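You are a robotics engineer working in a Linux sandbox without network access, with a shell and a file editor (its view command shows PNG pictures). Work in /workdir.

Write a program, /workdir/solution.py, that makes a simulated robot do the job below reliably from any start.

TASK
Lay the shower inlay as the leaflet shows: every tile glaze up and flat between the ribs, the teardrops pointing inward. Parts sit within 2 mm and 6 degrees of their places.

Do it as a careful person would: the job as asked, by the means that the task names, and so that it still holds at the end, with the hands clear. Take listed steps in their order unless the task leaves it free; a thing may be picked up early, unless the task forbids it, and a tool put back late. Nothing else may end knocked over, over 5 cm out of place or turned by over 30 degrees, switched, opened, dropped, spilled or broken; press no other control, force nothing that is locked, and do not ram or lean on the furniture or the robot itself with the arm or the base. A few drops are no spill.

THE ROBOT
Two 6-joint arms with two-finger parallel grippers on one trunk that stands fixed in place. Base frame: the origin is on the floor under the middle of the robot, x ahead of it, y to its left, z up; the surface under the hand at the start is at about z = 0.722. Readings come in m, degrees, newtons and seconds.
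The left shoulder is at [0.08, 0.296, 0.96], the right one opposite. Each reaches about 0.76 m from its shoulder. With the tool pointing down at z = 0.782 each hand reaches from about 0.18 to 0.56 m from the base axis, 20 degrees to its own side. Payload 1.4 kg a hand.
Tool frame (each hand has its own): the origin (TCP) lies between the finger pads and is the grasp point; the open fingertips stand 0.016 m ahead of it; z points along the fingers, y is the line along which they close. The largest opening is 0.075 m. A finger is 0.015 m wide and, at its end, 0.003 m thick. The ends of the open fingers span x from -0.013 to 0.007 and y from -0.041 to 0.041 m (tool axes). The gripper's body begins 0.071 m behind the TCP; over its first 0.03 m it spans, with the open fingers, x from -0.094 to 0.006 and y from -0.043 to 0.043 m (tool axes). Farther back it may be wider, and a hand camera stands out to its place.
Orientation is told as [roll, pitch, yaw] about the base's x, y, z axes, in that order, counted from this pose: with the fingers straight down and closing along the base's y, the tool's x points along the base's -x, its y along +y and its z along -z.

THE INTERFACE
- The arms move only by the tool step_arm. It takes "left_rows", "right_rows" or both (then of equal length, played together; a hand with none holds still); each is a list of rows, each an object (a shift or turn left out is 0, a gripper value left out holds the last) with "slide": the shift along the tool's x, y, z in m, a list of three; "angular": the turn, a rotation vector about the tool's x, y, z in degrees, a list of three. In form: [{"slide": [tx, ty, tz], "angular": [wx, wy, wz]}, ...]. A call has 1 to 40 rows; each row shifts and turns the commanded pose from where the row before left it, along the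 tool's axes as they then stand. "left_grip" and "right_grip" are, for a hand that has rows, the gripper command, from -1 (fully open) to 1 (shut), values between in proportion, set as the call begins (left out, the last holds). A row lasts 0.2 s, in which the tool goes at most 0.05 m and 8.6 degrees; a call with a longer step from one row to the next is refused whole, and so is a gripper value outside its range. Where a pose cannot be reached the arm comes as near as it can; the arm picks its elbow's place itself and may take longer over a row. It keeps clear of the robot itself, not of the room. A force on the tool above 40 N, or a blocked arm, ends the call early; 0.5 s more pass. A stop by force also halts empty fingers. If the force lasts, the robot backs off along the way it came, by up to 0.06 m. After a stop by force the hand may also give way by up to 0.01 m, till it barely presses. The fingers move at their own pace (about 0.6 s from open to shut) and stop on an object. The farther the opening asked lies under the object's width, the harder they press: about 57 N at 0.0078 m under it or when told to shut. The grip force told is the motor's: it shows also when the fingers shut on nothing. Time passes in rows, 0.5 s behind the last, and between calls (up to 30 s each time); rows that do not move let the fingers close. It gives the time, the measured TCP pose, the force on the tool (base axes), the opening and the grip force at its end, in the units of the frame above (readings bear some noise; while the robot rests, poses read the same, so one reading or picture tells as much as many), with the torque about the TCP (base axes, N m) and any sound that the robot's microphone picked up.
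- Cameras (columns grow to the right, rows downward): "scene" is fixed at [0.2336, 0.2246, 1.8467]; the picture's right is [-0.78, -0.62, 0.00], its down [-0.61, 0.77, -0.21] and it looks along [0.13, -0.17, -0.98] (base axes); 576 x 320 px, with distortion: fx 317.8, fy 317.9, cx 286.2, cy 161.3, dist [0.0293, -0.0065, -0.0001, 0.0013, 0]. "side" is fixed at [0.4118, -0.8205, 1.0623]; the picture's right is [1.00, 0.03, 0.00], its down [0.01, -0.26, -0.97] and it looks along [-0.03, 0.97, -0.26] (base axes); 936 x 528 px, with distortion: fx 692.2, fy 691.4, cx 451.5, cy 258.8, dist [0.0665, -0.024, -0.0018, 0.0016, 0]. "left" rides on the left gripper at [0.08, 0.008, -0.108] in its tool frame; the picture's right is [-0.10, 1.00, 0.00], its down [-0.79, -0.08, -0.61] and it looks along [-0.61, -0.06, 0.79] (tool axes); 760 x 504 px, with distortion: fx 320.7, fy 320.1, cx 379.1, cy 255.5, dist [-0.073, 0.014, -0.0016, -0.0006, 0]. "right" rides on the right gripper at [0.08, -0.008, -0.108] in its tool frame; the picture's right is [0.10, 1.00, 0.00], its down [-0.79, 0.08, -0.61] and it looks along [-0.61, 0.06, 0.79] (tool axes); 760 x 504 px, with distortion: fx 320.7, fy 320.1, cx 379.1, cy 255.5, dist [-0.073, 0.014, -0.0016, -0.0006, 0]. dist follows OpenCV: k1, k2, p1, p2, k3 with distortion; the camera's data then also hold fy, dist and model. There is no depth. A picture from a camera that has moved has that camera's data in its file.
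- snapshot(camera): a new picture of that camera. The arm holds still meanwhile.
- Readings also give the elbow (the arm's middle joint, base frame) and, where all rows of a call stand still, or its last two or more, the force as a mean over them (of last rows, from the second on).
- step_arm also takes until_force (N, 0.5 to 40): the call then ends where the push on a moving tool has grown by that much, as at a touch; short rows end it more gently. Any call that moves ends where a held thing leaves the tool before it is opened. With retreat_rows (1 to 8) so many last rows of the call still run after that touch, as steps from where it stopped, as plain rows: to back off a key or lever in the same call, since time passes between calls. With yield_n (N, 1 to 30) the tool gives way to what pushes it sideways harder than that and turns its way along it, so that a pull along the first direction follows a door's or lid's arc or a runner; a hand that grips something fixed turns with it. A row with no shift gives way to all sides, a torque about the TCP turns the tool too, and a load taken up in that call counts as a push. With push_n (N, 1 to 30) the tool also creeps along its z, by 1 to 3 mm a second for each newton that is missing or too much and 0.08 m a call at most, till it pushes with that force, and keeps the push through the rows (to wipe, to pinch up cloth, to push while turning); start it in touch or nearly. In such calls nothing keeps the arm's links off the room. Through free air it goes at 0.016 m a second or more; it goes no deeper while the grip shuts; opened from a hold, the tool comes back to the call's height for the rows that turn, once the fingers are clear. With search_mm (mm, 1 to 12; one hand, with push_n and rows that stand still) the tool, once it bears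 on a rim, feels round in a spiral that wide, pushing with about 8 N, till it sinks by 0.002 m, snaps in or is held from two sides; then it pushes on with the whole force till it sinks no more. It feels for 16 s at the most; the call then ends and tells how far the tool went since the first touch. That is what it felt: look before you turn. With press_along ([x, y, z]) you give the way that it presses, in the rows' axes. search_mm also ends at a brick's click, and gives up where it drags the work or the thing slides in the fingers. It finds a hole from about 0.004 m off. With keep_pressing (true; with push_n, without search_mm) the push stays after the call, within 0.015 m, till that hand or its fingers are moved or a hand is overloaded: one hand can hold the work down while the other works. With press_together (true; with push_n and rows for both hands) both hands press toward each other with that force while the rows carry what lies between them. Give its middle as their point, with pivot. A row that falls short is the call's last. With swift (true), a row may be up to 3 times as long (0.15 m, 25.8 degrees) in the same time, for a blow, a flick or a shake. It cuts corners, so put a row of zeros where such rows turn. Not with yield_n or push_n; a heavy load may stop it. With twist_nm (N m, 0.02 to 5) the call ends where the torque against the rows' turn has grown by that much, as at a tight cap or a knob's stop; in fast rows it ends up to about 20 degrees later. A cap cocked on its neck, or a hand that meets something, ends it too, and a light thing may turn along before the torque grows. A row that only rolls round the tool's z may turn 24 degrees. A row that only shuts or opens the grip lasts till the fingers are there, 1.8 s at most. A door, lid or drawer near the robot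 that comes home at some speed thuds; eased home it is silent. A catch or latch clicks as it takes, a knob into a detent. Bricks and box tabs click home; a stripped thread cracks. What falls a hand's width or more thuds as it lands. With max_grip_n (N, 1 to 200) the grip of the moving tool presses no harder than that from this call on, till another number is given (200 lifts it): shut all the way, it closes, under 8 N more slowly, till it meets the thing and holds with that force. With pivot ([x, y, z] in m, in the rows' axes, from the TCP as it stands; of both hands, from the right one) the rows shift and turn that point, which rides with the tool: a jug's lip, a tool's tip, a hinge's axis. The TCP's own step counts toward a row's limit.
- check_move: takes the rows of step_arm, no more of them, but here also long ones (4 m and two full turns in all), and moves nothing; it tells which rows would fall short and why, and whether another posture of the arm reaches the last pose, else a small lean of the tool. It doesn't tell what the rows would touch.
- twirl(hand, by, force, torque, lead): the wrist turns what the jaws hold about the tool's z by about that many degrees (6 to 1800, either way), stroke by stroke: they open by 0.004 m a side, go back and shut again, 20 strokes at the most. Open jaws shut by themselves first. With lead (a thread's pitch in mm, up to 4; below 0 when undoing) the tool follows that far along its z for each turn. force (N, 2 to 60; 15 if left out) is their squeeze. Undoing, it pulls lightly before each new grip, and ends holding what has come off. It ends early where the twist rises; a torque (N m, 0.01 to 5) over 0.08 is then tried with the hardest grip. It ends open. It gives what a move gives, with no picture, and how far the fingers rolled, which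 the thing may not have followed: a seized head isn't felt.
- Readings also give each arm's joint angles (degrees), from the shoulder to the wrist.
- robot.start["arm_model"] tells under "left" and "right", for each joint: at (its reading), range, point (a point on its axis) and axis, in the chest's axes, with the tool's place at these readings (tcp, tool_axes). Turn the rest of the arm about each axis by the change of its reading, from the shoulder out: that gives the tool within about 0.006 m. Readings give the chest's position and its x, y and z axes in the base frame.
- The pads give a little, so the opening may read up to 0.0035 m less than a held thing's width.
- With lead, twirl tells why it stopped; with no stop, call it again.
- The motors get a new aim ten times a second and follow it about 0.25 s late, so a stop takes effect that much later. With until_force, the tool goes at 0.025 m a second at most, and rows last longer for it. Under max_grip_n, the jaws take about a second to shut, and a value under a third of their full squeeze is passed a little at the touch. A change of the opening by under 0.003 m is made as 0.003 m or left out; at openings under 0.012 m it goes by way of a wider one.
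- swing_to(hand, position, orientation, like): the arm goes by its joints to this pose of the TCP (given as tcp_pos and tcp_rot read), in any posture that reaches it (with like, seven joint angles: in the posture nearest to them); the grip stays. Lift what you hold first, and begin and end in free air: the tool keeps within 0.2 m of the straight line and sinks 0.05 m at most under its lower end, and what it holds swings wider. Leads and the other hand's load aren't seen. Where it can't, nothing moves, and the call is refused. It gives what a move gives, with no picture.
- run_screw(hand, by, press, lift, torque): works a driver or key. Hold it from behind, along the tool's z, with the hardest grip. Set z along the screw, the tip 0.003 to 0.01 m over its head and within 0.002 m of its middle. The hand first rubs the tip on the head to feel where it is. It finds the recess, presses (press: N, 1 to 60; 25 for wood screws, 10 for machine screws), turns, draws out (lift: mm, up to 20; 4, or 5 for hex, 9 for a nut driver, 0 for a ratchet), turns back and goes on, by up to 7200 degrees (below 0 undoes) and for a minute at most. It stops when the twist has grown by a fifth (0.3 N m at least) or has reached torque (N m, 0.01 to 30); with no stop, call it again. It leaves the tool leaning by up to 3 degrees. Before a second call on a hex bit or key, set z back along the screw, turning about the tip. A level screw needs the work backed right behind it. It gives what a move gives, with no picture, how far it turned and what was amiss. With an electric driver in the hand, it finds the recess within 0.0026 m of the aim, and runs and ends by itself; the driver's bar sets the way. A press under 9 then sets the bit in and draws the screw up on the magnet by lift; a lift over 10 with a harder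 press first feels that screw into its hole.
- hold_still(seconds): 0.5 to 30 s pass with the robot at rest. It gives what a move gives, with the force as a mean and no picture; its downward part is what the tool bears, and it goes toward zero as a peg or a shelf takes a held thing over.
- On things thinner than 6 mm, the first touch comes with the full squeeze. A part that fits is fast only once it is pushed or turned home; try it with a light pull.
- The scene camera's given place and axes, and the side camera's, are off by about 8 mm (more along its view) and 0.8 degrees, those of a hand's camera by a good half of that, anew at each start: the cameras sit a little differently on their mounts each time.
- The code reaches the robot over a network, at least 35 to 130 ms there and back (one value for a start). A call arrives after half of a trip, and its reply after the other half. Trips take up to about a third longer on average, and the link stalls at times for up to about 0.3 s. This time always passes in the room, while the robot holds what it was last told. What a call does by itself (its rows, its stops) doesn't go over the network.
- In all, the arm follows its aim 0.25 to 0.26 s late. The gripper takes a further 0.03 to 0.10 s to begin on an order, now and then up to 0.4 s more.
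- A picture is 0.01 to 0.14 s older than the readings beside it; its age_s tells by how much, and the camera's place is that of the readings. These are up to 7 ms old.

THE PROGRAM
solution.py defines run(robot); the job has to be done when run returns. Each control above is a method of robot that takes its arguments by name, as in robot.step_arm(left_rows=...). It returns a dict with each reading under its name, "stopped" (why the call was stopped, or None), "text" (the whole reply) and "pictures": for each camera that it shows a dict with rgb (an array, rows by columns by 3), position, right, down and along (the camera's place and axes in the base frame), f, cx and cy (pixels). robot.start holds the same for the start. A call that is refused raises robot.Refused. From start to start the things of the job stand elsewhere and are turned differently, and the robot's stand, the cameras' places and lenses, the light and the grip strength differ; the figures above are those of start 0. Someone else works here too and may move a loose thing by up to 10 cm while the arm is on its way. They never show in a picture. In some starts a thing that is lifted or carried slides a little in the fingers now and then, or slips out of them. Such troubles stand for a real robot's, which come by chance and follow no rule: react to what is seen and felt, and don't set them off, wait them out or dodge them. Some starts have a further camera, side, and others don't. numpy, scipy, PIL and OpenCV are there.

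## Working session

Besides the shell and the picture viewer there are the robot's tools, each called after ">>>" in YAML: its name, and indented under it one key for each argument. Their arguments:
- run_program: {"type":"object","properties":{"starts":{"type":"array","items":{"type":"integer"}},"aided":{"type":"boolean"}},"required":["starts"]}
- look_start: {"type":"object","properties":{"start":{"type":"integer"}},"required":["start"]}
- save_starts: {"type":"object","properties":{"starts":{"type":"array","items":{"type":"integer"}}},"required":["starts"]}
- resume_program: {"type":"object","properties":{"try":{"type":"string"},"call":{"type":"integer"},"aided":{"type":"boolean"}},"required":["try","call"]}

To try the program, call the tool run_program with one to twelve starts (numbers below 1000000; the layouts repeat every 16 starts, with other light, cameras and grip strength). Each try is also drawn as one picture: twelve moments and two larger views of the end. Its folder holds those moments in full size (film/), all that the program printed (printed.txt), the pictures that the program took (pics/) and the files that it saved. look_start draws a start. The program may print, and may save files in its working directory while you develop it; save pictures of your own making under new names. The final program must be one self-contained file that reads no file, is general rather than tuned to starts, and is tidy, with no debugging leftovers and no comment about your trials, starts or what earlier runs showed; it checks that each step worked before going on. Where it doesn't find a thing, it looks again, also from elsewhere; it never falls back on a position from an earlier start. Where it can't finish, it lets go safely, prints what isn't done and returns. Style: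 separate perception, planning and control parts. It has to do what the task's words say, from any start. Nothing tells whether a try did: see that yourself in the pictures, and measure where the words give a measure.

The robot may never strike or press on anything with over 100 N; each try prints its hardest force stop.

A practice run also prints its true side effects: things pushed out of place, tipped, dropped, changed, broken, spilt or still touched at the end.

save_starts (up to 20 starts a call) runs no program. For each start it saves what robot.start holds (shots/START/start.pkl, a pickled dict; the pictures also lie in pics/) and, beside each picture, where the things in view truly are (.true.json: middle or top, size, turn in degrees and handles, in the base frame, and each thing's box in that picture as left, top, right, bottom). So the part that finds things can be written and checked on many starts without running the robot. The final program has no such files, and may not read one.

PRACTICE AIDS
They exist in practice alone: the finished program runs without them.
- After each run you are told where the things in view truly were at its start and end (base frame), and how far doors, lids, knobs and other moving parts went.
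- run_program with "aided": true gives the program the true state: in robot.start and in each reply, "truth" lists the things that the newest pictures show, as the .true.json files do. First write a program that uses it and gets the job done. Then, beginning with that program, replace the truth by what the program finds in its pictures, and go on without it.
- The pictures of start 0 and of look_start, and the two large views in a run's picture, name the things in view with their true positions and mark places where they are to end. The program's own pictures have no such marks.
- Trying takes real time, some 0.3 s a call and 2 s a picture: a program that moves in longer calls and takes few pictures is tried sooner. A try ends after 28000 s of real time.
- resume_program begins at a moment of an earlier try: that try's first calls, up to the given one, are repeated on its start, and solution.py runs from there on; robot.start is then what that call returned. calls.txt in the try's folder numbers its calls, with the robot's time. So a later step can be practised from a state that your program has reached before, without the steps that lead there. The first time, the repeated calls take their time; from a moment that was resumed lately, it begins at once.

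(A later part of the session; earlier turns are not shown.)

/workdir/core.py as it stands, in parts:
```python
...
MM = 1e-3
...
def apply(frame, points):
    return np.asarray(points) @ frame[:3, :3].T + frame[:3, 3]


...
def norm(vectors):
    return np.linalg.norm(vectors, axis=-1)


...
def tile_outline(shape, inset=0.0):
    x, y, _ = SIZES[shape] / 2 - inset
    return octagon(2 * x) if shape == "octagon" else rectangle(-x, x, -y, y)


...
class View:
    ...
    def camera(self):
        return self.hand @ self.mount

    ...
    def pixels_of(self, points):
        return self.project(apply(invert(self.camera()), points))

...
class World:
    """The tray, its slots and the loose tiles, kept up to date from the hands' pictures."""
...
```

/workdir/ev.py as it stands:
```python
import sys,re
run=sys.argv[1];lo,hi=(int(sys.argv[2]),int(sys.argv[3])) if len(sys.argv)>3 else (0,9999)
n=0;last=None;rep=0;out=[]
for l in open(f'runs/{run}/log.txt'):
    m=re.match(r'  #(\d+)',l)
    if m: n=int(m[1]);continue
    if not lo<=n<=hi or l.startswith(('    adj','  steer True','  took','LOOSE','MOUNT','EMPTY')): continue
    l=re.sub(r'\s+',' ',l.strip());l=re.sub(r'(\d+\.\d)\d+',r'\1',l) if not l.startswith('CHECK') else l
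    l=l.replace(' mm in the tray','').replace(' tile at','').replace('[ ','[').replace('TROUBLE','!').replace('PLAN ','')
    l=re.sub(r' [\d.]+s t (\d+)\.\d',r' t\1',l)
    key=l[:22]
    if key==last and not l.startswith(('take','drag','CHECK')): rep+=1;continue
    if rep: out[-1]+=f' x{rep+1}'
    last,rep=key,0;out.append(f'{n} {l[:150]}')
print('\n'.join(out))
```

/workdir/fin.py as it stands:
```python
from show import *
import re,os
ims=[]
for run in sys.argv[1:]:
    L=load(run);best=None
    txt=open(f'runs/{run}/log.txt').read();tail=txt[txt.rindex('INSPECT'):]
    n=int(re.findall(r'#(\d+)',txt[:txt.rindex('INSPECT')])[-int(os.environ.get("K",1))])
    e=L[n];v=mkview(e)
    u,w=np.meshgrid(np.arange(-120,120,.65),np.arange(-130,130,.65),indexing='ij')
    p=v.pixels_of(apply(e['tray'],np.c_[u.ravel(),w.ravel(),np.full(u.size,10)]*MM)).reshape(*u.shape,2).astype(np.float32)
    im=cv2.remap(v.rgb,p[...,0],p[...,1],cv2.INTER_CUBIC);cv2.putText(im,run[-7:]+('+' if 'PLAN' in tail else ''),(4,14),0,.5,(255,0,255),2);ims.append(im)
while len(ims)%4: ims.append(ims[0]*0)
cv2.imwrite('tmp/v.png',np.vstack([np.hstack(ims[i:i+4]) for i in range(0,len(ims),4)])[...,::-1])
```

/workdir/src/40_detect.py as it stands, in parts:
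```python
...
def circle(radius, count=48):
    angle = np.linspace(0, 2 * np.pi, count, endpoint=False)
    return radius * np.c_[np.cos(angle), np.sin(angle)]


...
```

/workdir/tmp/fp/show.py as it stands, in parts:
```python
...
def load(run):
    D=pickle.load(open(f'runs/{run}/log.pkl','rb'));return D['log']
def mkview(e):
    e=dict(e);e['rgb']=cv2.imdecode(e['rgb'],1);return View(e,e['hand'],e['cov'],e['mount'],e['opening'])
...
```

>>> run_program:
  starts: [79,112,113,114,115,116,117,118,119,120,121,127]

```text
start 79: the program ran to its end; ended at 1278 s after 788 calls; force stops 0; side effects: none; picture: runs/030_start79/film.png
truly, at the start (base frame, m): teardrop tile middle [0.413, -0.258, 0.727], turned 180.0 degrees; white octagon tile middle [0.578, -0.155, 0.727], turned -91.0 degrees; white octagon tile middle [0.479, 0.32, 0.727], turned -174.0 degrees; teardrop tile middle [0.399, 0.208, 0.727], turned 98.0 degrees; white octagon tile middle [0.388, -0.151, 0.727], turned 17.0 degrees; red octagon tile middle [0.64, -0.246, 0.727], turned -169.0 degrees; red octagon tile middle [0.403, 0.301, 0.727], turned -92.0 degrees; white octagon tile middle [0.475, -0.138, 0.727], turned -72.0 degrees; teardrop tile middle [0.696, 0.11, 0.727], turned -144.0 degrees; white octagon tile middle [0.583, 0.217, 0.727], turned -122.0 degrees; white octagon tile middle [0.589, 0.323, 0.727], turned -97.0 degrees; teardrop tile middle [0.498, -0.246, 0.727], turned -103.0 degrees; black dot tile middle [0.521, -0.342, 0.727], turned -87.0 degrees; yellow dot tile middle [0.381, 0.364, 0.727], turned 104.0 degrees; black dot tile middle [0.395, -0.37, 0.727], turned -83.0 degrees; black dot tile middle [0.545, 0.407, 0.727], turned -23.0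 degrees
truly, at the end (base frame, m): teardrop tile middle [0.557, -0.046, 0.739], turned 135.0 degrees; white octagon tile middle [0.557, 0.012, 0.739], turned -90.0 degrees; white octagon tile middle [0.444, 0.068, 0.739], turned 180.0 degrees; teardrop tile middle [0.444, 0.126, 0.739], turned -45.0 degrees; white octagon tile middle [0.443, 0.011, 0.739], turned 0.0 degrees; red octagon tile middle [0.501, 0.011, 0.739], turned -135.0 degrees; red octagon tile middle [0.5, 0.069, 0.739], turned -136.0 degrees; white octagon tile middle [0.501, -0.046, 0.739], turned -46.0 degrees; teardrop tile middle [0.557, 0.126, 0.739], turned -135.0 degrees; white octagon tile middle [0.5, 0.125, 0.739], turned -135.0 degrees; white octagon tile middle [0.558, 0.069, 0.739], turned -90.0 degrees; teardrop tile middle [0.443, -0.045, 0.739], turned 45.0 degrees; black dot tile middle [0.529, -0.017, 0.739], turned -45.0 degrees; yellow dot tile middle [0.529, 0.04, 0.739], turned 133.0 degrees; black dot tile middle [0.472, -0.017, 0.739], turned -45.0 degrees; black dot tile middle [0.472, 0.097, 0.739], turned -45.0 degrees
The inlay is laid.

start 112: the program ran to its end; ended at 897 s after 584 calls; force stops 0; side effects: none; picture: runs/030_start112/film.png
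truly, at the start (base frame, m): teardrop tile middle [0.288, -0.143, 0.727], turned 15.0 degrees; white octagon tile middle [0.486, -0.044, 0.727], turned -91.0 degrees; white octagon tile middle [0.385, 0.423, 0.727], turned -92.0 degrees; teardrop tile middle [0.299, 0.321, 0.727], turned 90.0 degrees; white octagon tile middle [0.295, -0.026, 0.727], turned -79.0 degrees; red octagon tile middle [0.565, -0.144, 0.727], turned -90.0 degrees; red octagon tile middle [0.261, 0.401, 0.727], turned -104.0 degrees; white octagon tile middle [0.408, -0.059, 0.727], turned -89.0 degrees; teardrop tile middle [0.612, 0.214, 0.727], turned -149.0 degrees; white octagon tile middle [0.498, 0.342, 0.727], turned -88.0 degrees; white octagon tile middle [0.461, 0.421, 0.727], turned -79.0 degrees; teardrop tile middle [0.411, -0.144, 0.727], turned -172.0 degrees; black dot tile middle [0.349, -0.244, 0.727], turned -110.0 degrees; yellow dot tile middle [0.373, 0.536, 0.727], turned -71.0 degrees; black dot tile middle [0.279, -0.239, 0.727], turned -84.0 degrees; black dot tile middle [0.366, 0.481, 0.727], turned -65.0 degrees
truly, at the end (base frame, m): teardrop tile middle [0.342, 0.054, 0.739], turned 45.0 degrees; white octagon tile middle [0.4, 0.054, 0.739], turned -91.0 degrees; white octagon tile middle [0.343, 0.168, 0.739], turned -90.0 degrees; teardrop tile middle [0.342, 0.225, 0.739], turned -44.0 degrees; white octagon tile middle [0.456, 0.111, 0.739], turned -90.0 degrees; red octagon tile middle [0.399, 0.111, 0.739], turned -89.0 degrees; red octagon tile middle [0.399, 0.168, 0.739], turned -90.0 degrees; white octagon tile middle [0.342, 0.111, 0.739], turned -90.0 degrees; teardrop tile middle [0.457, 0.225, 0.739], turned -134.0 degrees; white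 octagon tile middle [0.4, 0.225, 0.739], turned -90.0 degrees; white octagon tile middle [0.457, 0.168, 0.739], turned -90.0 degrees; teardrop tile middle [0.456, 0.054, 0.739], turned 136.0 degrees; black dot tile middle [0.371, 0.197, 0.739], turned -135.0 degrees; yellow dot tile middle [0.428, 0.139, 0.739], turned -45.0 degrees; black dot tile middle [0.371, 0.083, 0.739], turned -45.0 degrees; black dot tile middle [0.428, 0.197, 0.739], turned -43.0 degrees
The inlay is laid.

start 113: the program ran to its end; ended at 920 s after 572 calls; force stops 0; side effects: none; picture: runs/030_start113/film.png
truly, at the start (base frame, m): teardrop tile middle [0.414, -0.259, 0.727], turned 109.0 degrees; white octagon tile middle [0.609, -0.152, 0.727], turned -60.0 degrees; white octagon tile middle [0.501, 0.331, 0.727], turned -73.0 degrees; teardrop tile middle [0.405, 0.226, 0.727], turned -140.0 degrees; white octagon tile middle [0.402, -0.158, 0.727], turned -93.0 degrees; red octagon tile middle [0.597, -0.256, 0.727], turned -101.0 degrees; red octagon tile middle [0.39, 0.34, 0.727], turned -101.0 degrees; white octagon tile middle [0.508, -0.146, 0.727], turned -93.0 degrees; teardrop tile middle [0.586, 0.239, 0.727], turned -176.0 degrees; white octagon tile middle [0.505, 0.253, 0.727], turned -93.0 degrees; white octagon tile middle [0.587, 0.323, 0.727], turned -110.0 degrees; teardrop tile middle [0.496, -0.229, 0.727], turned -95.0 degrees; black dot tile middle [0.488, -0.35, 0.727], turned -67.0 degrees; yellow dot tile middle [0.524, 0.421, 0.727], turned -96.0 degrees; black dot tile middle [0.366, -0.339, 0.727], turned 157.0 degrees; black dot tile middle [0.568, 0.395, 0.727], turned -124.0 degrees
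truly, at the end (base frame, m): teardrop tile middle [0.557, -0.045, 0.739], turned 135.0 degrees; white octagon tile middle [0.557, 0.012, 0.739], turned -44.0 degrees; white octagon tile middle [0.443, 0.069, 0.739], turned -91.0 degrees; teardrop tile middle [0.443, 0.125, 0.739], turned -45.0 degrees; white octagon tile middle [0.5, -0.046, 0.739], turned -90.0 degrees; red octagon tile middle [0.5, 0.011, 0.739], turned -90.0 degrees; red octagon tile middle [0.5, 0.068, 0.739], turned -135.0 degrees; white octagon tile middle [0.444, 0.012, 0.739], turned -90.0 degrees; teardrop tile middle [0.557, 0.126, 0.739], turned -135.0 degrees; white octagon tile middle [0.5, 0.125, 0.739], turned -90.0 degrees; white octagon tile middle [0.557, 0.068, 0.739], turned -90.0 degrees; teardrop tile middle [0.443, -0.045, 0.739], turned 44.0 degrees; black dot tile middle [0.471, -0.017, 0.739], turned -45.0 degrees; yellow dot tile middle [0.472, 0.04, 0.739], turned -135.0 degrees; black dot tile middle [0.472, 0.097, 0.739], turned 134.0 degrees; black dot tile middle [0.528, 0.097, 0.739], turned -137.0 degrees
The inlay is laid.

start 114: the program ran to its end; ended at 834 s after 521 calls; force stops 0; side effects: none; picture: runs/030_start114/film.png
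truly, at the start (base frame, m): teardrop tile middle [0.315, -0.192, 0.727], turned -179.0 degrees; white octagon tile middle [0.536, -0.096, 0.727], turned 18.0 degrees; white octagon tile middle [0.398, 0.371, 0.727], turned -89.0 degrees; teardrop tile middle [0.265, 0.261, 0.727], turned 100.0 degrees; white octagon tile middle [0.272, -0.108, 0.727], turned -88.0 degrees; red octagon tile middle [0.545, -0.206, 0.727], turned -84.0 degrees; red octagon tile middle [0.285, 0.348, 0.727], turned -177.0 degrees; white octagon tile middle [0.424, -0.105, 0.727], turned -99.0 degrees; teardrop tile middle [0.472, 0.255, 0.727], turned 1.0 degrees; white octagon tile middle [0.384, 0.284, 0.727], turned -100.0 degrees; white octagon tile middle [0.529, 0.39, 0.727], turned -92.0 degrees; teardrop tile middle [0.449, -0.206, 0.727], turned -89.0 degrees; black dot tile middle [0.374, -0.23, 0.727], turned -109.0 degrees; yellow dot tile middle [0.47, 0.383, 0.727], turned -17.0 degrees; black dot tile middle [0.384, -0.287, 0.727], turned -120.0 degrees; black dot tile middle [0.459, 0.479, 0.727], turned -64.0 degrees
truly, at the end (base frame, m): teardrop tile middle [0.343, 0.004, 0.739], turned 45.0 degrees; white octagon tile middle [0.457, 0.061, 0.739], turned 0.0 degrees; white octagon tile middle [0.456, 0.119, 0.739], turned -91.0 degrees; teardrop tile middle [0.457, 0.176, 0.739], turned -135.0 degrees; white octagon tile middle [0.343, 0.062, 0.739], turned -90.0 degrees; red octagon tile middle [0.4, 0.062, 0.739], turned -45.0 degrees; red octagon tile middle [0.399, 0.118, 0.739], turned 180.0 degrees; white octagon tile middle [0.399, 0.005, 0.739], turned -91.0 degrees; teardrop tile middle [0.343, 0.176, 0.739], turned -45.0 degrees; white octagon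 tile middle [0.343, 0.118, 0.739], turned -90.0 degrees; white octagon tile middle [0.4, 0.176, 0.739], turned -90.0 degrees; teardrop tile middle [0.457, 0.004, 0.739], turned 135.0 degrees; black dot tile middle [0.429, 0.033, 0.739], turned -45.0 degrees; yellow dot tile middle [0.428, 0.09, 0.739], turned -45.0 degrees; black dot tile middle [0.371, 0.033, 0.739], turned -135.0 degrees; black dot tile middle [0.428, 0.147, 0.739], turned -47.0 degrees
The inlay is laid.

start 115: the program ran to its end; ended at 808 s after 527 calls; force stops 0; side effects: none; picture: runs/030_start115/film.png
truly, at the start (base frame, m): teardrop tile middle [0.26, -0.304, 0.727], turned -47.0 degrees; white octagon tile middle [0.521, -0.102, 0.727], turned -60.0 degrees; white octagon tile middle [0.332, 0.296, 0.727], turned -79.0 degrees; teardrop tile middle [0.237, 0.179, 0.727], turned 112.0 degrees; white octagon tile middle [0.23, -0.215, 0.727], turned -94.0 degrees; red octagon tile middle [0.507, -0.312, 0.727], turned -129.0 degrees; red octagon tile middle [0.232, 0.27, 0.727], turned -109.0 degrees; white octagon tile middle [0.448, -0.223, 0.727], turned -66.0 degrees; teardrop tile middle [0.546, 0.132, 0.727], turned 152.0 degrees; white octagon tile middle [0.404, 0.165, 0.727], turned -77.0 degrees; white octagon tile middle [0.424, 0.262, 0.727], turned -102.0 degrees; teardrop tile middle [0.318, -0.206, 0.727], turned -103.0 degrees; black dot tile middle [0.42, -0.337, 0.727], turned -51.0 degrees; yellow dot tile middle [0.385, 0.367, 0.727], turned -54.0 degrees; black dot tile middle [0.209, -0.397, 0.727], turned -64.0 degrees; black dot tile middle [0.302, 0.383, 0.727], turned -99.0 degrees
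truly, at the end (base frame, m): teardrop tile middle [0.293, 0.074, 0.739], turned -46.0 degrees; white octagon tile middle [0.407, -0.039, 0.739], turned -45.0 degrees; white octagon tile middle [0.293, 0.018, 0.739], turned -90.0 degrees; teardrop tile middle [0.293, -0.096, 0.739], turned 45.0 degrees; white octagon tile middle [0.293, -0.04, 0.739], turned -90.0 degrees; red octagon tile middle [0.35, -0.04, 0.739], turned -135.0 degrees; red octagon tile middle [0.35, 0.017, 0.739], turned -136.0 degrees; white octagon tile middle [0.35, -0.096, 0.739], turned -46.0 degrees; teardrop tile middle [0.407, 0.075, 0.739], turned -135.0 degrees; white octagon tile middle [0.407, 0.018, 0.739], turned -90.0 degrees; white octagon tile middle [0.35, 0.075, 0.739], turned -90.0 degrees; teardrop tile middle [0.407, -0.096, 0.739], turned 135.0 degrees; black dot tile middle [0.378, 0.046, 0.739], turned -45.0 degrees; yellow dot tile middle [0.379, -0.011, 0.739], turned -45.0 degrees; black dot tile middle [0.322, -0.068, 0.739], turned -45.0 degrees; black dot tile middle [0.322, 0.046, 0.739], turned -134.0 degrees
The inlay is laid.

start 116: the program ran to its end; ended at 953 s after 598 calls; force stops 0; side effects: none; picture: runs/030_start116/film.png
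truly, at the start (base frame, m): teardrop tile middle [0.281, -0.165, 0.727], turned -178.0 degrees; white octagon tile middle [0.477, -0.042, 0.727], turned -103.0 degrees; white octagon tile middle [0.409, 0.445, 0.727], turned -89.0 degrees; teardrop tile middle [0.298, 0.318, 0.727], turned 57.0 degrees; white octagon tile middle [0.265, -0.086, 0.727], turned -100.0 degrees; red octagon tile middle [0.502, -0.148, 0.727], turned -88.0 degrees; red octagon tile middle [0.32, 0.428, 0.727], turned 150.0 degrees; white octagon tile middle [0.365, -0.033, 0.727], turned -83.0 degrees; teardrop tile middle [0.495, 0.317, 0.727], turned -161.0 degrees; white octagon tile middle [0.383, 0.34, 0.727], turned -80.0 degrees; white octagon tile middle [0.531, 0.418, 0.727], turned -96.0 degrees; teardrop tile middle [0.377, -0.149, 0.727], turned 19.0 degrees; black dot tile middle [0.374, -0.261, 0.727], turned -76.0 degrees; yellow dot tile middle [0.473, 0.451, 0.727], turned -108.0 degrees; black dot tile middle [0.423, -0.26, 0.727], turned -108.0 degrees; black dot tile middle [0.483, 0.507, 0.727], turned 22.0 degrees
truly, at the end (base frame, m): teardrop tile middle [0.457, 0.054, 0.739], turned 135.0 degrees; white octagon tile middle [0.4, 0.055, 0.739], turned -90.0 degrees; white octagon tile middle [0.457, 0.168, 0.739], turned -90.0 degrees; teardrop tile middle [0.342, 0.225, 0.739], turned -45.0 degrees; white octagon tile middle [0.342, 0.112, 0.739], turned -91.0 degrees; red octagon tile middle [0.4, 0.111, 0.739], turned -90.0 degrees; red octagon tile middle [0.4, 0.169, 0.739], turned 135.0 degrees; white octagon tile middle [0.457, 0.111, 0.739], turned -90.0 degrees; teardrop tile middle [0.456, 0.226, 0.739], turned -135.0 degrees; white octagon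 tile middle [0.343, 0.168, 0.739], turned -89.0 degrees; white octagon tile middle [0.4, 0.226, 0.739], turned -135.0 degrees; teardrop tile middle [0.342, 0.054, 0.739], turned 45.0 degrees; black dot tile middle [0.372, 0.083, 0.739], turned -45.0 degrees; yellow dot tile middle [0.428, 0.14, 0.739], turned -134.0 degrees; black dot tile middle [0.371, 0.197, 0.739], turned -135.0 degrees; black dot tile middle [0.429, 0.197, 0.739], turned 45.0 degrees
The inlay is laid.

start 117: the program ran to its end; ended at 990 s after 660 calls; force stops 0; side effects: none; picture: runs/030_start117/film.png
truly, at the start (base frame, m): teardrop tile middle [0.331, -0.307, 0.727], turned -155.0 degrees; white octagon tile middle [0.559, -0.183, 0.727], turned -100.0 degrees; white octagon tile middle [0.434, 0.263, 0.727], turned -83.0 degrees; teardrop tile middle [0.343, 0.17, 0.727], turned 107.0 degrees; white octagon tile middle [0.317, -0.178, 0.727], turned -87.0 degrees; red octagon tile middle [0.552, -0.31, 0.727], turned -111.0 degrees; red octagon tile middle [0.331, 0.272, 0.727], turned -78.0 degrees; white octagon tile middle [0.474, -0.187, 0.727], turned -68.0 degrees; teardrop tile middle [0.532, 0.183, 0.727], turned 169.0 degrees; white octagon tile middle [0.425, 0.185, 0.727], turned -101.0 degrees; white octagon tile middle [0.552, 0.268, 0.727], turned -95.0 degrees; teardrop tile middle [0.438, -0.275, 0.727], turned -76.0 degrees; black dot tile middle [0.44, -0.347, 0.727], turned -62.0 degrees; yellow dot tile middle [0.443, 0.374, 0.727], turned 150.0 degrees; black dot tile middle [0.411, -0.394, 0.727], turned -99.0 degrees; black dot tile middle [0.495, 0.37, 0.727], turned -27.0 degrees
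truly, at the end (base frame, m): teardrop tile middle [0.507, -0.095, 0.739], turned 135.0 degrees; white octagon tile middle [0.45, -0.095, 0.739], turned -89.0 degrees; white octagon tile middle [0.394, 0.018, 0.739], turned -90.0 degrees; teardrop tile middle [0.393, -0.096, 0.739], turned 46.0 degrees; white octagon tile middle [0.393, -0.038, 0.739], turned -90.0 degrees; red octagon tile middle [0.45, -0.038, 0.739], turned -46.0 degrees; red octagon tile middle [0.45, 0.018, 0.739], turned -91.0 degrees; white octagon tile middle [0.507, -0.039, 0.739], turned -45.0 degrees; teardrop tile middle [0.507, 0.075, 0.739], turned -135.0 degrees; white octagon tile middle [0.507, 0.018, 0.739], turned -133.0 degrees; white octagon tile middle [0.45, 0.076, 0.739], turned -90.0 degrees; teardrop tile middle [0.393, 0.076, 0.739], turned -45.0 degrees; black dot tile middle [0.421, 0.047, 0.739], turned -45.0 degrees; yellow dot tile middle [0.422, -0.01, 0.739], turned 135.0 degrees; black dot tile middle [0.422, -0.067, 0.739], turned -135.0 degrees; black dot tile middle [0.479, 0.047, 0.739], turned -44.0 degrees
The inlay is laid.

start 118: the program ran to its end; ended at 1068 s after 634 calls; force stops 0; side effects: none; picture: runs/030_start118/film.png
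truly, at the start (base frame, m): teardrop tile middle [0.413, -0.135, 0.727], turned 167.0 degrees; white octagon tile middle [0.621, -0.064, 0.727], turned -86.0 degrees; white octagon tile middle [0.501, 0.435, 0.727], turned -98.0 degrees; teardrop tile middle [0.397, 0.332, 0.727], turned -53.0 degrees; white octagon tile middle [0.395, -0.043, 0.727], turned -100.0 degrees; red octagon tile middle [0.569, -0.155, 0.727], turned -100.0 degrees; red octagon tile middle [0.396, 0.417, 0.727], turned -79.0 degrees; white octagon tile middle [0.518, -0.062, 0.727], turned -106.0 degrees; teardrop tile middle [0.581, 0.345, 0.727], turned -172.0 degrees; white octagon tile middle [0.498, 0.307, 0.727], turned -94.0 degrees; white octagon tile middle [0.669, 0.38, 0.727], turned -80.0 degrees; teardrop tile middle [0.491, -0.165, 0.727], turned -96.0 degrees; black dot tile middle [0.512, -0.226, 0.727], turned -79.0 degrees; yellow dot tile middle [0.416, 0.481, 0.727], turned -89.0 degrees; black dot tile middle [0.371, -0.232, 0.727], turned -120.0 degrees; black dot tile middle [0.585, 0.531, 0.727], turned -81.0 degrees
truly, at the end (base frame, m): teardrop tile middle [0.557, 0.054, 0.739], turned 135.0 degrees; white octagon tile middle [0.5, 0.054, 0.739], turned -89.0 degrees; white octagon tile middle [0.443, 0.169, 0.739], turned -136.0 degrees; teardrop tile middle [0.443, 0.226, 0.739], turned -45.0 degrees; white octagon tile middle [0.557, 0.111, 0.739], turned -90.0 degrees; red octagon tile middle [0.5, 0.112, 0.739], turned -90.0 degrees; red octagon tile middle [0.5, 0.169, 0.739], turned -90.0 degrees; white octagon tile middle [0.443, 0.112, 0.739], turned -90.0 degrees; teardrop tile middle [0.557, 0.226, 0.739], turned -135.0 degrees; white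 octagon tile middle [0.5, 0.226, 0.739], turned -90.0 degrees; white octagon tile middle [0.557, 0.169, 0.739], turned -89.0 degrees; teardrop tile middle [0.443, 0.055, 0.739], turned 45.0 degrees; black dot tile middle [0.471, 0.083, 0.739], turned -47.0 degrees; yellow dot tile middle [0.472, 0.14, 0.739], turned -44.0 degrees; black dot tile middle [0.472, 0.197, 0.739], turned -44.0 degrees; black dot tile middle [0.529, 0.197, 0.739], turned -45.0 degrees
The inlay is laid.

start 119: the program ran to its end; ended at 909 s after 604 calls; force stops 0; side effects: none; picture: runs/030_start119/film.png
truly, at the start (base frame, m): teardrop tile middle [0.35, -0.211, 0.727], turned -162.0 degrees; white octagon tile middle [0.538, -0.085, 0.727], turned 134.0 degrees; white octagon tile middle [0.449, 0.388, 0.727], turned 45.0 degrees; teardrop tile middle [0.341, 0.274, 0.727], turned 105.0 degrees; white octagon tile middle [0.35, -0.092, 0.727], turned -66.0 degrees; red octagon tile middle [0.636, -0.138, 0.727], turned -126.0 degrees; red octagon tile middle [0.324, 0.392, 0.727], turned -78.0 degrees; white octagon tile middle [0.443, -0.081, 0.727], turned -79.0 degrees; teardrop tile middle [0.535, 0.267, 0.727], turned -116.0 degrees; white octagon tile middle [0.441, 0.282, 0.727], turned -82.0 degrees; white octagon tile middle [0.56, 0.392, 0.727], turned 30.0 degrees; teardrop tile middle [0.458, -0.199, 0.727], turned -93.0 degrees; black dot tile middle [0.551, -0.302, 0.727], turned -83.0 degrees; yellow dot tile middle [0.522, 0.496, 0.727], turned -57.0 degrees; black dot tile middle [0.399, -0.289, 0.727], turned -102.0 degrees; black dot tile middle [0.455, 0.487, 0.727], turned -115.0 degrees
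truly, at the end (base frame, m): teardrop tile middle [0.507, 0.004, 0.739], turned 135.0 degrees; white octagon tile middle [0.45, 0.005, 0.739], turned 135.0 degrees; white octagon tile middle [0.393, 0.119, 0.739], turned 45.0 degrees; teardrop tile middle [0.393, 0.176, 0.739], turned -45.0 degrees; white octagon tile middle [0.507, 0.062, 0.739], turned -45.0 degrees; red octagon tile middle [0.45, 0.061, 0.739], turned -90.0 degrees; red octagon tile middle [0.45, 0.119, 0.739], turned -90.0 degrees; white octagon tile middle [0.393, 0.061, 0.739], turned -89.0 degrees; teardrop tile middle [0.507, 0.175, 0.739], turned -136.0 degrees; white octagon tile middle [0.45, 0.175, 0.739], turned -90.0 degrees; white octagon tile middle [0.507, 0.118, 0.739], turned 44.0 degrees; teardrop tile middle [0.393, 0.005, 0.739], turned 45.0 degrees; black dot tile middle [0.421, 0.034, 0.739], turned -45.0 degrees; yellow dot tile middle [0.421, 0.09, 0.739], turned -45.0 degrees; black dot tile middle [0.421, 0.147, 0.739], turned -135.0 degrees; black dot tile middle [0.478, 0.147, 0.739], turned -135.0 degrees
The inlay is laid.

start 120: the program ran to its end; ended at 1066 s after 672 calls; force stops 0; side effects: none; picture: runs/030_start120/film.png
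truly, at the start (base frame, m): teardrop tile middle [0.412, -0.213, 0.727], turned 6.0 degrees; white octagon tile middle [0.613, -0.099, 0.727], turned -92.0 degrees; white octagon tile middle [0.496, 0.368, 0.727], turned -78.0 degrees; teardrop tile middle [0.367, 0.28, 0.727], turned 102.0 degrees; white octagon tile middle [0.369, -0.09, 0.727], turned -81.0 degrees; red octagon tile middle [0.58, -0.184, 0.727], turned -80.0 degrees; red octagon tile middle [0.359, 0.386, 0.727], turned -100.0 degrees; white octagon tile middle [0.475, -0.076, 0.727], turned -86.0 degrees; teardrop tile middle [0.578, 0.268, 0.727], turned -152.0 degrees; white octagon tile middle [0.472, 0.281, 0.727], turned -98.0 degrees; white octagon tile middle [0.582, 0.377, 0.727], turned -121.0 degrees; teardrop tile middle [0.5, -0.194, 0.727], turned -96.0 degrees; black dot tile middle [0.531, -0.27, 0.727], turned 170.0 degrees; yellow dot tile middle [0.54, 0.497, 0.727], turned -104.0 degrees; black dot tile middle [0.35, -0.19, 0.727], turned -56.0 degrees; black dot tile middle [0.452, 0.459, 0.727], turned -131.0 degrees
truly, at the end (base frame, m): teardrop tile middle [0.557, 0.004, 0.739], turned 135.0 degrees; white octagon tile middle [0.443, 0.061, 0.739], turned -89.0 degrees; white octagon tile middle [0.443, 0.119, 0.739], turned -90.0 degrees; teardrop tile middle [0.443, 0.176, 0.739], turned -45.0 degrees; white octagon tile middle [0.557, 0.119, 0.739], turned -90.0 degrees; red octagon tile middle [0.5, 0.061, 0.739], turned -90.0 degrees; red octagon tile middle [0.5, 0.118, 0.739], turned -90.0 degrees; white octagon tile middle [0.501, 0.005, 0.739], turned -45.0 degrees; teardrop tile middle [0.557, 0.175, 0.739], turned -135.0 degrees; white octagon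 tile middle [0.557, 0.062, 0.739], turned -135.0 degrees; white octagon tile middle [0.5, 0.176, 0.739], turned -135.0 degrees; teardrop tile middle [0.443, 0.004, 0.739], turned 45.0 degrees; black dot tile middle [0.472, 0.033, 0.739], turned -136.0 degrees; yellow dot tile middle [0.529, 0.09, 0.739], turned -135.0 degrees; black dot tile middle [0.528, 0.146, 0.739], turned -45.0 degrees; black dot tile middle [0.471, 0.147, 0.739], turned -135.0 degrees
The inlay is laid.

start 121: the program ran to its end; ended at 761 s after 497 calls; force stops 0; side effects: none; picture: runs/030_start121/film.png
truly, at the start (base frame, m): teardrop tile middle [0.227, -0.229, 0.727], turned -180.0 degrees; white octagon tile middle [0.529, -0.036, 0.727], turned -62.0 degrees; white octagon tile middle [0.339, 0.34, 0.727], turned -82.0 degrees; teardrop tile middle [0.215, 0.222, 0.727], turned 98.0 degrees; white octagon tile middle [0.243, -0.141, 0.727], turned -98.0 degrees; red octagon tile middle [0.457, -0.144, 0.727], turned -102.0 degrees; red octagon tile middle [0.242, 0.324, 0.727], turned -107.0 degrees; white octagon tile middle [0.348, -0.146, 0.727], turned -98.0 degrees; teardrop tile middle [0.448, 0.242, 0.727], turned -175.0 degrees; white octagon tile middle [0.325, 0.226, 0.727], turned -160.0 degrees; white octagon tile middle [0.442, 0.34, 0.727], turned -103.0 degrees; teardrop tile middle [0.474, -0.243, 0.727], turned -92.0 degrees; black dot tile middle [0.362, -0.274, 0.727], turned -50.0 degrees; yellow dot tile middle [0.381, 0.41, 0.727], turned -96.0 degrees; black dot tile middle [0.234, -0.337, 0.727], turned -77.0 degrees; black dot tile middle [0.418, 0.445, 0.727], turned -89.0 degrees
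truly, at the end (base frame, m): teardrop tile middle [0.407, -0.045, 0.739], turned 134.0 degrees; white octagon tile middle [0.407, 0.011, 0.739], turned -45.0 degrees; white octagon tile middle [0.35, 0.126, 0.739], turned -90.0 degrees; teardrop tile middle [0.293, -0.045, 0.739], turned 45.0 degrees; white octagon tile middle [0.293, 0.012, 0.739], turned -90.0 degrees; red octagon tile middle [0.35, 0.012, 0.739], turned -90.0 degrees; red octagon tile middle [0.35, 0.069, 0.739], turned -90.0 degrees; white octagon tile middle [0.35, -0.046, 0.739], turned -90.0 degrees; teardrop tile middle [0.407, 0.125, 0.739], turned -135.0 degrees; white octagon tile middle [0.293, 0.069, 0.739], turned 180.0 degrees; white octagon tile middle [0.407, 0.068, 0.739], turned -90.0 degrees; teardrop tile middle [0.293, 0.126, 0.739], turned -45.0 degrees; black dot tile middle [0.321, -0.017, 0.739], turned -45.0 degrees; yellow dot tile middle [0.378, 0.04, 0.739], turned -135.0 degrees; black dot tile middle [0.322, 0.097, 0.739], turned -136.0 degrees; black dot tile middle [0.379, 0.097, 0.739], turned -46.0 degrees
The inlay is laid.

start 127: the program ran to its end; ended at 1274 s after 749 calls; force stops 0; side effects: none; picture: runs/030_start127/film.png
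truly, at the start (base frame, m): teardrop tile middle [0.413, -0.258, 0.727], turned 180.0 degrees; white octagon tile middle [0.578, -0.155, 0.727], turned -91.0 degrees; white octagon tile middle [0.479, 0.32, 0.727], turned -174.0 degrees; teardrop tile middle [0.399, 0.208, 0.727], turned 98.0 degrees; white octagon tile middle [0.388, -0.151, 0.727], turned 17.0 degrees; red octagon tile middle [0.64, -0.246, 0.727], turned -169.0 degrees; red octagon tile middle [0.403, 0.301, 0.727], turned -92.0 degrees; white octagon tile middle [0.475, -0.138, 0.727], turned -72.0 degrees; teardrop tile middle [0.696, 0.11, 0.727], turned -144.0 degrees; white octagon tile middle [0.583, 0.217, 0.727], turned -122.0 degrees; white octagon tile middle [0.589, 0.323, 0.727], turned -97.0 degrees; teardrop tile middle [0.498, -0.246, 0.727], turned -103.0 degrees; black dot tile middle [0.521, -0.342, 0.727], turned -87.0 degrees; yellow dot tile middle [0.381, 0.364, 0.727], turned 104.0 degrees; black dot tile middle [0.395, -0.37, 0.727], turned -83.0 degrees; black dot tile middle [0.545, 0.407, 0.727], turned -23.0 degrees
truly, at the end (base frame, m): teardrop tile middle [0.557, -0.046, 0.739], turned 135.0 degrees; white octagon tile middle [0.557, 0.012, 0.739], turned -90.0 degrees; white octagon tile middle [0.443, 0.068, 0.739], turned -180.0 degrees; teardrop tile middle [0.443, 0.125, 0.739], turned -46.0 degrees; white octagon tile middle [0.443, 0.011, 0.739], turned 0.0 degrees; red octagon tile middle [0.5, 0.012, 0.739], turned -135.0 degrees; red octagon tile middle [0.5, 0.068, 0.739], turned -88.0 degrees; white octagon tile middle [0.499, -0.046, 0.739], turned -45.0 degrees; teardrop tile middle [0.557, 0.125, 0.739], turned -135.0 degrees; white octagon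 tile middle [0.5, 0.126, 0.739], turned -135.0 degrees; white octagon tile middle [0.557, 0.068, 0.739], turned -90.0 degrees; teardrop tile middle [0.443, -0.046, 0.739], turned 45.0 degrees; black dot tile middle [0.528, -0.018, 0.739], turned -45.0 degrees; yellow dot tile middle [0.529, 0.04, 0.739], turned 136.0 degrees; black dot tile middle [0.471, -0.016, 0.739], turned -45.0 degrees; black dot tile middle [0.471, 0.097, 0.739], turned -44.0 degrees
The inlay is laid.
```

```bash
cd /workdir; cp -r src src_030; for s in $(ls runs | grep '^030'); do echo "== $s"; python ev.py $s | grep -v ' take \|seated\|TRAY \|steer False\|drag green\|END cpu' | cut -c1-110; done; K=2 python fin.py $(ls runs | grep '^030')
```

```text
== 030_start112
53 ! the tile is not where it was
235 INSPECT []
== 030_start113
228 INSPECT []
== 030_start114
204 INSPECT [14]
== 030_start115
210 INSPECT []
== 030_start116
86 ! the tile did not come to its place
112 ! the tile did not come to its place
120 !! play left stopped in row 14 (left hand): the held thing left the tool; the commanded pose is now the me
120 ! the left hand did not get there
228 CHECK black (-28, 57) 16 NOT FILLED 226 3 perched -0.23/0.74 -0.40/1.44 -0.75/2.48 [0.9 0.78 0.72] [0.02 -
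228 drag black left 0.3 [379.9 204.0 736.4] [42.2 11.4 -0. ] spot [4.1 0. 10. ] att [-16.3 -0. 0. ] way [-3.0 
235 INSPECT [14]
== 030_start117
57 ! the tile is not where it was
58 ! the tile is not where it was
87 ! the tile did not come to its place
143 ! the tile did not come to its place
181 !! play left stopped in row 21 (left hand): the held thing left the tool; the commanded pose is now the me
181 ! the left hand did not get there
264 INSPECT []
== 030_start118
96 ! the tile is not where it was
104 ! the tile is not where it was
251 INSPECT [15]
== 030_start119
40 !! play left stopped in row 6 (left hand): the held thing left the tool; the commanded pose is now the meas
40 ! the left hand did not get there
89 ! the tile did not come to its place
246 INSPECT []
== 030_start120
52 ! the tile did not come to its place
179 CHECK black (-28, 57) 16 NOT FILLED 177 3 perched -0.14/0.55 -0.40/1.42 -0.39/1.76 [0.9 0.57 0.83] [-3.56 
179 drag black left 0.4 [476.7 124.4 739.4] [43.1 -28.5 0. ] spot [-4.1 0. 10. ] att [-22.7 -0. 0. ] way [4.3 
187 CHECK black (-28, 57) 16 NOT FILLED 185 3 perched -0.14/0.69 -0.37/1.41 -0.34/1.89 [0.73 0.91 0.68] [-3.2 
187 drag black left 0.4 [476.7 124.4 739.4] [43.1 -28.5 0. ] spot [-4.1 0. 10. ] att [-22.7 -0. 0. ] way [4.3 
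194 CHECK black (-28, 57) 16 NOT FILLED 192 3 perched -0.05/0.66 -0.24/1.31 -0.21/1.75 [0.62 0.98 0.56] [0.73 
194 drag black left 0.4 [476.7 124.4 739.4] [43.1 -28.5 0. ] spot [-4.1 0. 10. ] att [-22.7 -0. 0. ] way [4.3 
200 CHECK black (-28, 57) 16 NOT FILLED 198 3 perched -0.08/0.67 -0.24/1.37 -0.20/1.84 [0.63 0.61 0.96] [1.04 
200 drag black left 0.4 [478.4 126.0 736.5 ] [43.1 -11.6 0. ] spot [-4.1 0. 10. ] att [-22.8 -0. 0. ] way [3. 
270 INSPECT []
== 030_start121
195 INSPECT [14]
== 030_start127
45 ! the tile did not come to its place
50 ! the tile did not come to its place
55 ! the tile did not come to its place
71 ! the tile is not where it was
173 !! play right stopped in row 16 (right hand): the held thing left the tool; the commanded pose is now the 
173 ! the right hand did not get there
182 drag blue left 9.3 [701.1 104.5 722. ] [-148.0 -0. 0. ] spot [-1.8 -11.4 11.7] att [-106.1 -0. 40. ] way [
190 !! play left stopped in row 8 (left hand): the held thing left the tool; the commanded pose is now the mea
190 ! the left hand did not get there
262 ! the tile is not where it was
262 drag black left 6.8 [399.8 -67.5 722. ] [-1.9 -0. 0. ] spot [-0.9 0.3 10.7 ] att [-122.3 -10. 15. ] way [8
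263 ! the tile is not where it was
263 drag black right 8.7 [703.5 -280.5 722. ] [25.8 -0. 0. ] spot [3.9 -3.8 11.7] att [-88.4 -0. 40. ] way [-6
292 INSPECT []
== 030_start79
44 CHECK green (94, 0) 0 NOT FILLED 42 3 empty -0.97/0.97 -2.06/1.39 -3.07/2.48 [0.98 1. 0.99] [-0.04 -0.32 0.
69 ! the tile did not come to its place
76 ! the tile did not come to its place
84 ! the tile did not come to its place
203 drag blue left 9.6 [701.8 105.9 722. ] [-148.1 -0. 0. ] spot [-1.8 -11.4 11.7] att [-106.0 0. 40. ] way [-
207 drag blue left 7.6 [686.9 128.5 722. ] [-157.8 -0. 0. ] spot [-0.1 -11.4 11.3] att [75.5 0. -30. ] way [-4
281 drag black left 4.5 [413.4 180.0 722. ] [81.5 -0. 0. ] spot [-2.2 2.8 10. ] att [85.8 -10. 0. ] way [43.3 
282 ! the tile is not where it was
282 drag black right 6.1 [399.9 -66.4 722. ] [-2.7 -0. 0. ] spot [-5.6 0.6 10.7 ] att [-70.0 -10. -15. ] way [
283 ! the tile is not where it was
283 drag black right 8.9 [702.7 -279.8 722. ] [25.6 -0. 0. ] spot [5.4 -1.1 11.3] att [-103.0 -0. 30. ] way [-
309 INSPECT [15]
```

View /workdir/tmp/v.png

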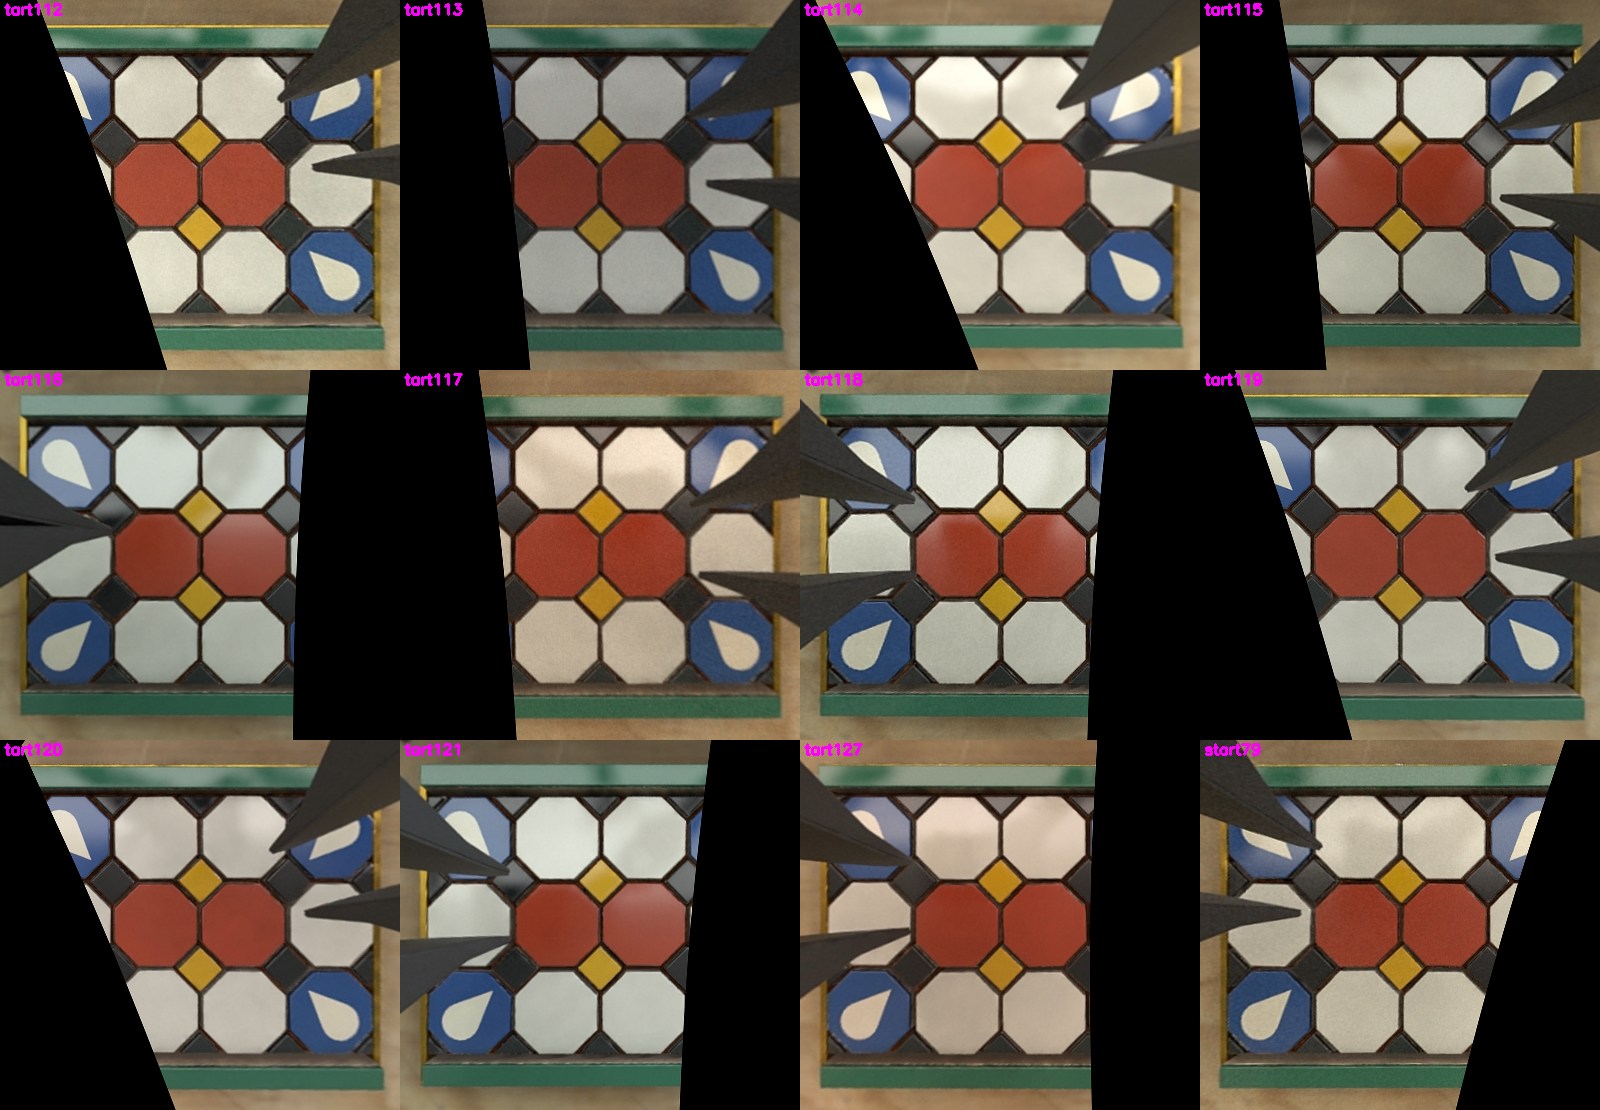

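```bash
cd /workdir && cat > sl.py <<'E'
from show import *
run=sys.argv[1];k=int(sys.argv[2]);L=load(run);W=World();ims=[]
for n in map(int,sys.argv[3].split(',')):
    e=L[n];v=mkview(e);T=e['tray']@W.slots[k].local
    c=v.pixels_of(apply(T,[(0,0,.01)]))[0];r=int(24*MM*v.focal[0]/norm(v.camera()[:3,3]-T[:3,3]))
    s=260/(2*r);M=np.array([[s,0,130-s*c[0]],[0,s,130-s*c[1]]])
    im=cv2.warpAffine(v.rgb,M,(260,260),flags=cv2.INTER_CUBIC);im=(255*(im/255)**.6).astype(np.uint8)
    o=v.pixels_of(apply(T,np.c_[tile_outline('dot'),np.full(4,.01)]))@M[:,:2].T+M[:,2]
    for p in o: cv2.circle(im,tuple(np.round(p).astype(int)),2,(255,0,255),-1)
    cv2.putText(im,str(n),(4,18),0,.6,(0,0,255),2);ims.append(im)
while len(ims)%6: ims.append(ims[0]*0)
cv2.imwrite('tmp/v.png',np.vstack([np.hstack(ims[i:i+6]) for i in range(0,len(ims),6)])[...,::-1])
E
python sl.py 030_start120 16 177,178,179,185,186,187,192,193,194,198,199,200,204,205,206,207,269,270; awk '/#17[2-9] /,/#208 /' runs/030_start120/log.txt | grep -v '^  #' | cut -c1-190 | head -60
```

```text
  steer True z 14.0 err [-0.35  0.74  1.04] [0.19 0.39 0.13]
    adjust [ 0.   -0.   -0.14  0.52 -0.2  -7.88] lag [-1.93 -0.04 -0.48] F [ 0.1 -0.1 -0.7]
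    adjust [-1.91  1.55  0.19  1.12 -0.01  0.3 ] lag [-1.13  0.73 -1.69] F [-4.1  0.8  1.2]
    adjust [-0.    0.    0.23 -0.59  0.21 -0.  ] lag [-0.54 -0.02 -1.08] F [-0.9  0.5 -0.1]
    adjust [-0.    0.   -0.06 -0.61  0.25 -0.  ] lag [-1.09  0.31 -1.37] F [ 4.2 -2.1 -1.4]
  steer True z 6.7 err [-0.44  0.4  -1.46] [ 0.12 -0.38  0.13]
CHECK black tile at (-28, 57) mm in the tray 16 NOT FILLED 177 3 perched  -0.14/0.55 -0.40/1.42 -0.39/1.76 [0.9  0.57 0.83] [-3.56  2.   -4.25] [-4.5   0.    5.05] [ -0.   -28.57  -0.  ]
PLAN drag black left 0.45 [476.77 124.48 739.45] [ 43.17 -28.57   0.  ] spot [-4.16  0.   10.  ] att [-22.72  -0.     0.  ] way [4.37 4.1 ] black tile at (-28, 57) mm in the tray 0.1s t 744.
    adjust [-0.45 -0.22 -0.17 -0.06  0.04 -3.29] lag [-0.7  -0.03 -2.55] F [ 1.7 -0.4 -0.4]
    adjust [-0.2  -0.1   0.11  0.64 -0.06  0.99] lag [-1.11  0.15 -3.26] F [0.8 0.1 0.1]
    adjust [-0.06 -0.    0.1   0.6   0.23  0.98] lag [-0.69  0.51 -3.25] F [-0.2  0.6  0.2]
    adjust [ 0.    0.   -0.   -0.   -0.04 -6.14] lag [ 0.34  0.04 -1.42] F [ 0.2 -1.1  0.8]
    adjust [ 0.11 -0.03  0.02 10.08 10.42 -0.02] lag [-0.1   0.33 -1.81] F [-4.6  1.1  0.5]
    adjust [-0.   -0.    0.   -0.    0.06 10.56] lag [-0.03  0.98 -3.86] F [ 1.7 -1.5 -0.6]
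CHECK black tile at (-28, 57) mm in the tray 16 NOT FILLED 185 3 perched  -0.14/0.69 -0.37/1.41 -0.34/1.89 [0.73 0.91 0.68] [-3.2  -3.18 -4.73] [-4.5   0.    5.05] [ -0.   -28.57  -0.  ]
PLAN drag black left 0.45 [476.77 124.48 739.45] [ 43.17 -28.57   0.  ] spot [-4.16  0.   10.  ] att [-22.72  -0.     0.  ] way [4.37 4.1 ] black tile at (-28, 57) mm in the tray 0.1s t 772.
    adjust [-0.47 -0.09 -0.15 -0.27  1.04 -3.79] lag [-0.56 -0.58 -3.01] F [ 1.2 -1.1 -1.2]
    adjust [-0.21  0.03 -0.18  0.28 -0.73  1.74] lag [-0.42 -0.9  -3.05] F [-0.8 -0.4 -0.2]
    adjust [ 0.    0.   -0.   -0.01 -0.04 -6.87] lag [-0.81 -1.26 -1.19] F [-1.9  0.3 -0.2]
    adjust [ 0.11 -0.03  0.02 10.09 10.41 -0.02] lag [ 0.09 -1.67 -0.88] F [-2.1 -0.2  1.1]
    adjust [-0.   -0.01  0.    0.01  0.07 11.57] lag [-0.32 -0.9  -3.42] F [-0.3  0.7  0.2]
CHECK black tile at (-28, 57) mm in the tray 16 NOT FILLED 192 3 perched  -0.05/0.66 -0.24/1.31 -0.21/1.75 [0.62 0.98 0.56] [ 0.73 -3.1  -5.25] [-4.5   0.    5.05] [ -0.   -28.57  -0.  ]
PLAN drag black left 0.45 [476.77 124.48 739.45] [ 43.17 -28.57   0.  ] spot [-4.16  0.   10.  ] att [-22.72  -0.     0.  ] way [4.37 4.1 ] black tile at (-28, 57) mm in the tray 0.1s t 798.
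    adjust [-0.47  0.09 -0.1   0.5   1.95 -4.86] lag [-0.34 -1.24 -0.6 ] F [-2.   0.6 -0.6]
    adjust [ 0.    0.   -0.   -0.01 -0.05 -7.87] lag [-0.32 -1.26  0.18] F [-0.4 -0.3  0.5]
    adjust [ 0.11 -0.02  0.02 10.08 10.42 -0.03] lag [ 0.24 -1.34 -1.11] F [-1.5  0.3 -0.3]
    adjust [-0.   -0.01  0.    0.01  0.07 12.58] lag [-1.33 -0.91 -3.28] F [ 0.  -0.3 -0.1]
CHECK black tile at (-28, 57) mm in the tray 16 NOT FILLED 198 3 perched  -0.08/0.67 -0.24/1.37 -0.20/1.84 [0.63 0.61 0.96] [ 1.04 -1.97 -3.48] [-2.2  0.   2.1] [  0.   -11.66  -0.  ]
PLAN drag black left 0.45 [478.45 126.05 736.5 ] [ 43.17 -11.66   0.  ] spot [-4.16  0.   10.  ] att [-22.82  -0.     0.  ] way [3.   2.81] black tile at (-28, 57) mm in the tray 0.1s t 823.
    adjust [-0.35 -0.2  -0.19  0.51  1.33 -3.88] lag [-1.31 -0.53 -2.45] F [ 2.2 -1.  -0.2]
    adjust [-0.15 -0.05  0.1   0.59 -0.46  1.34] lag [-1.37 -0.28 -3.19] F [-0.3 -0.1 -0.1]
    adjust [-0.12  0.01  0.11 -0.01 -0.43  0.97] lag [-0.21 -0.46 -2.78] F [ 4.4 -1.4 -1.1]
    adjust [ 0.    0.01 -0.   -0.01 -0.06 -9.19] lag [-0.62 -0.5   0.92] F [-2.8 -0.6  2.6]
    adjust [ 0.09 -0.02  0.02  8.73  9.03 -0.03] lag [-1.89 -1.67 -0.56] F [0.3 0.1 1.6]
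    adjust [-0.   -0.01  0.    0.02  0.08 13.59] lag [-1.8  -1.55 -3.65] F [ 0.9 -1.6 -1.4]
```

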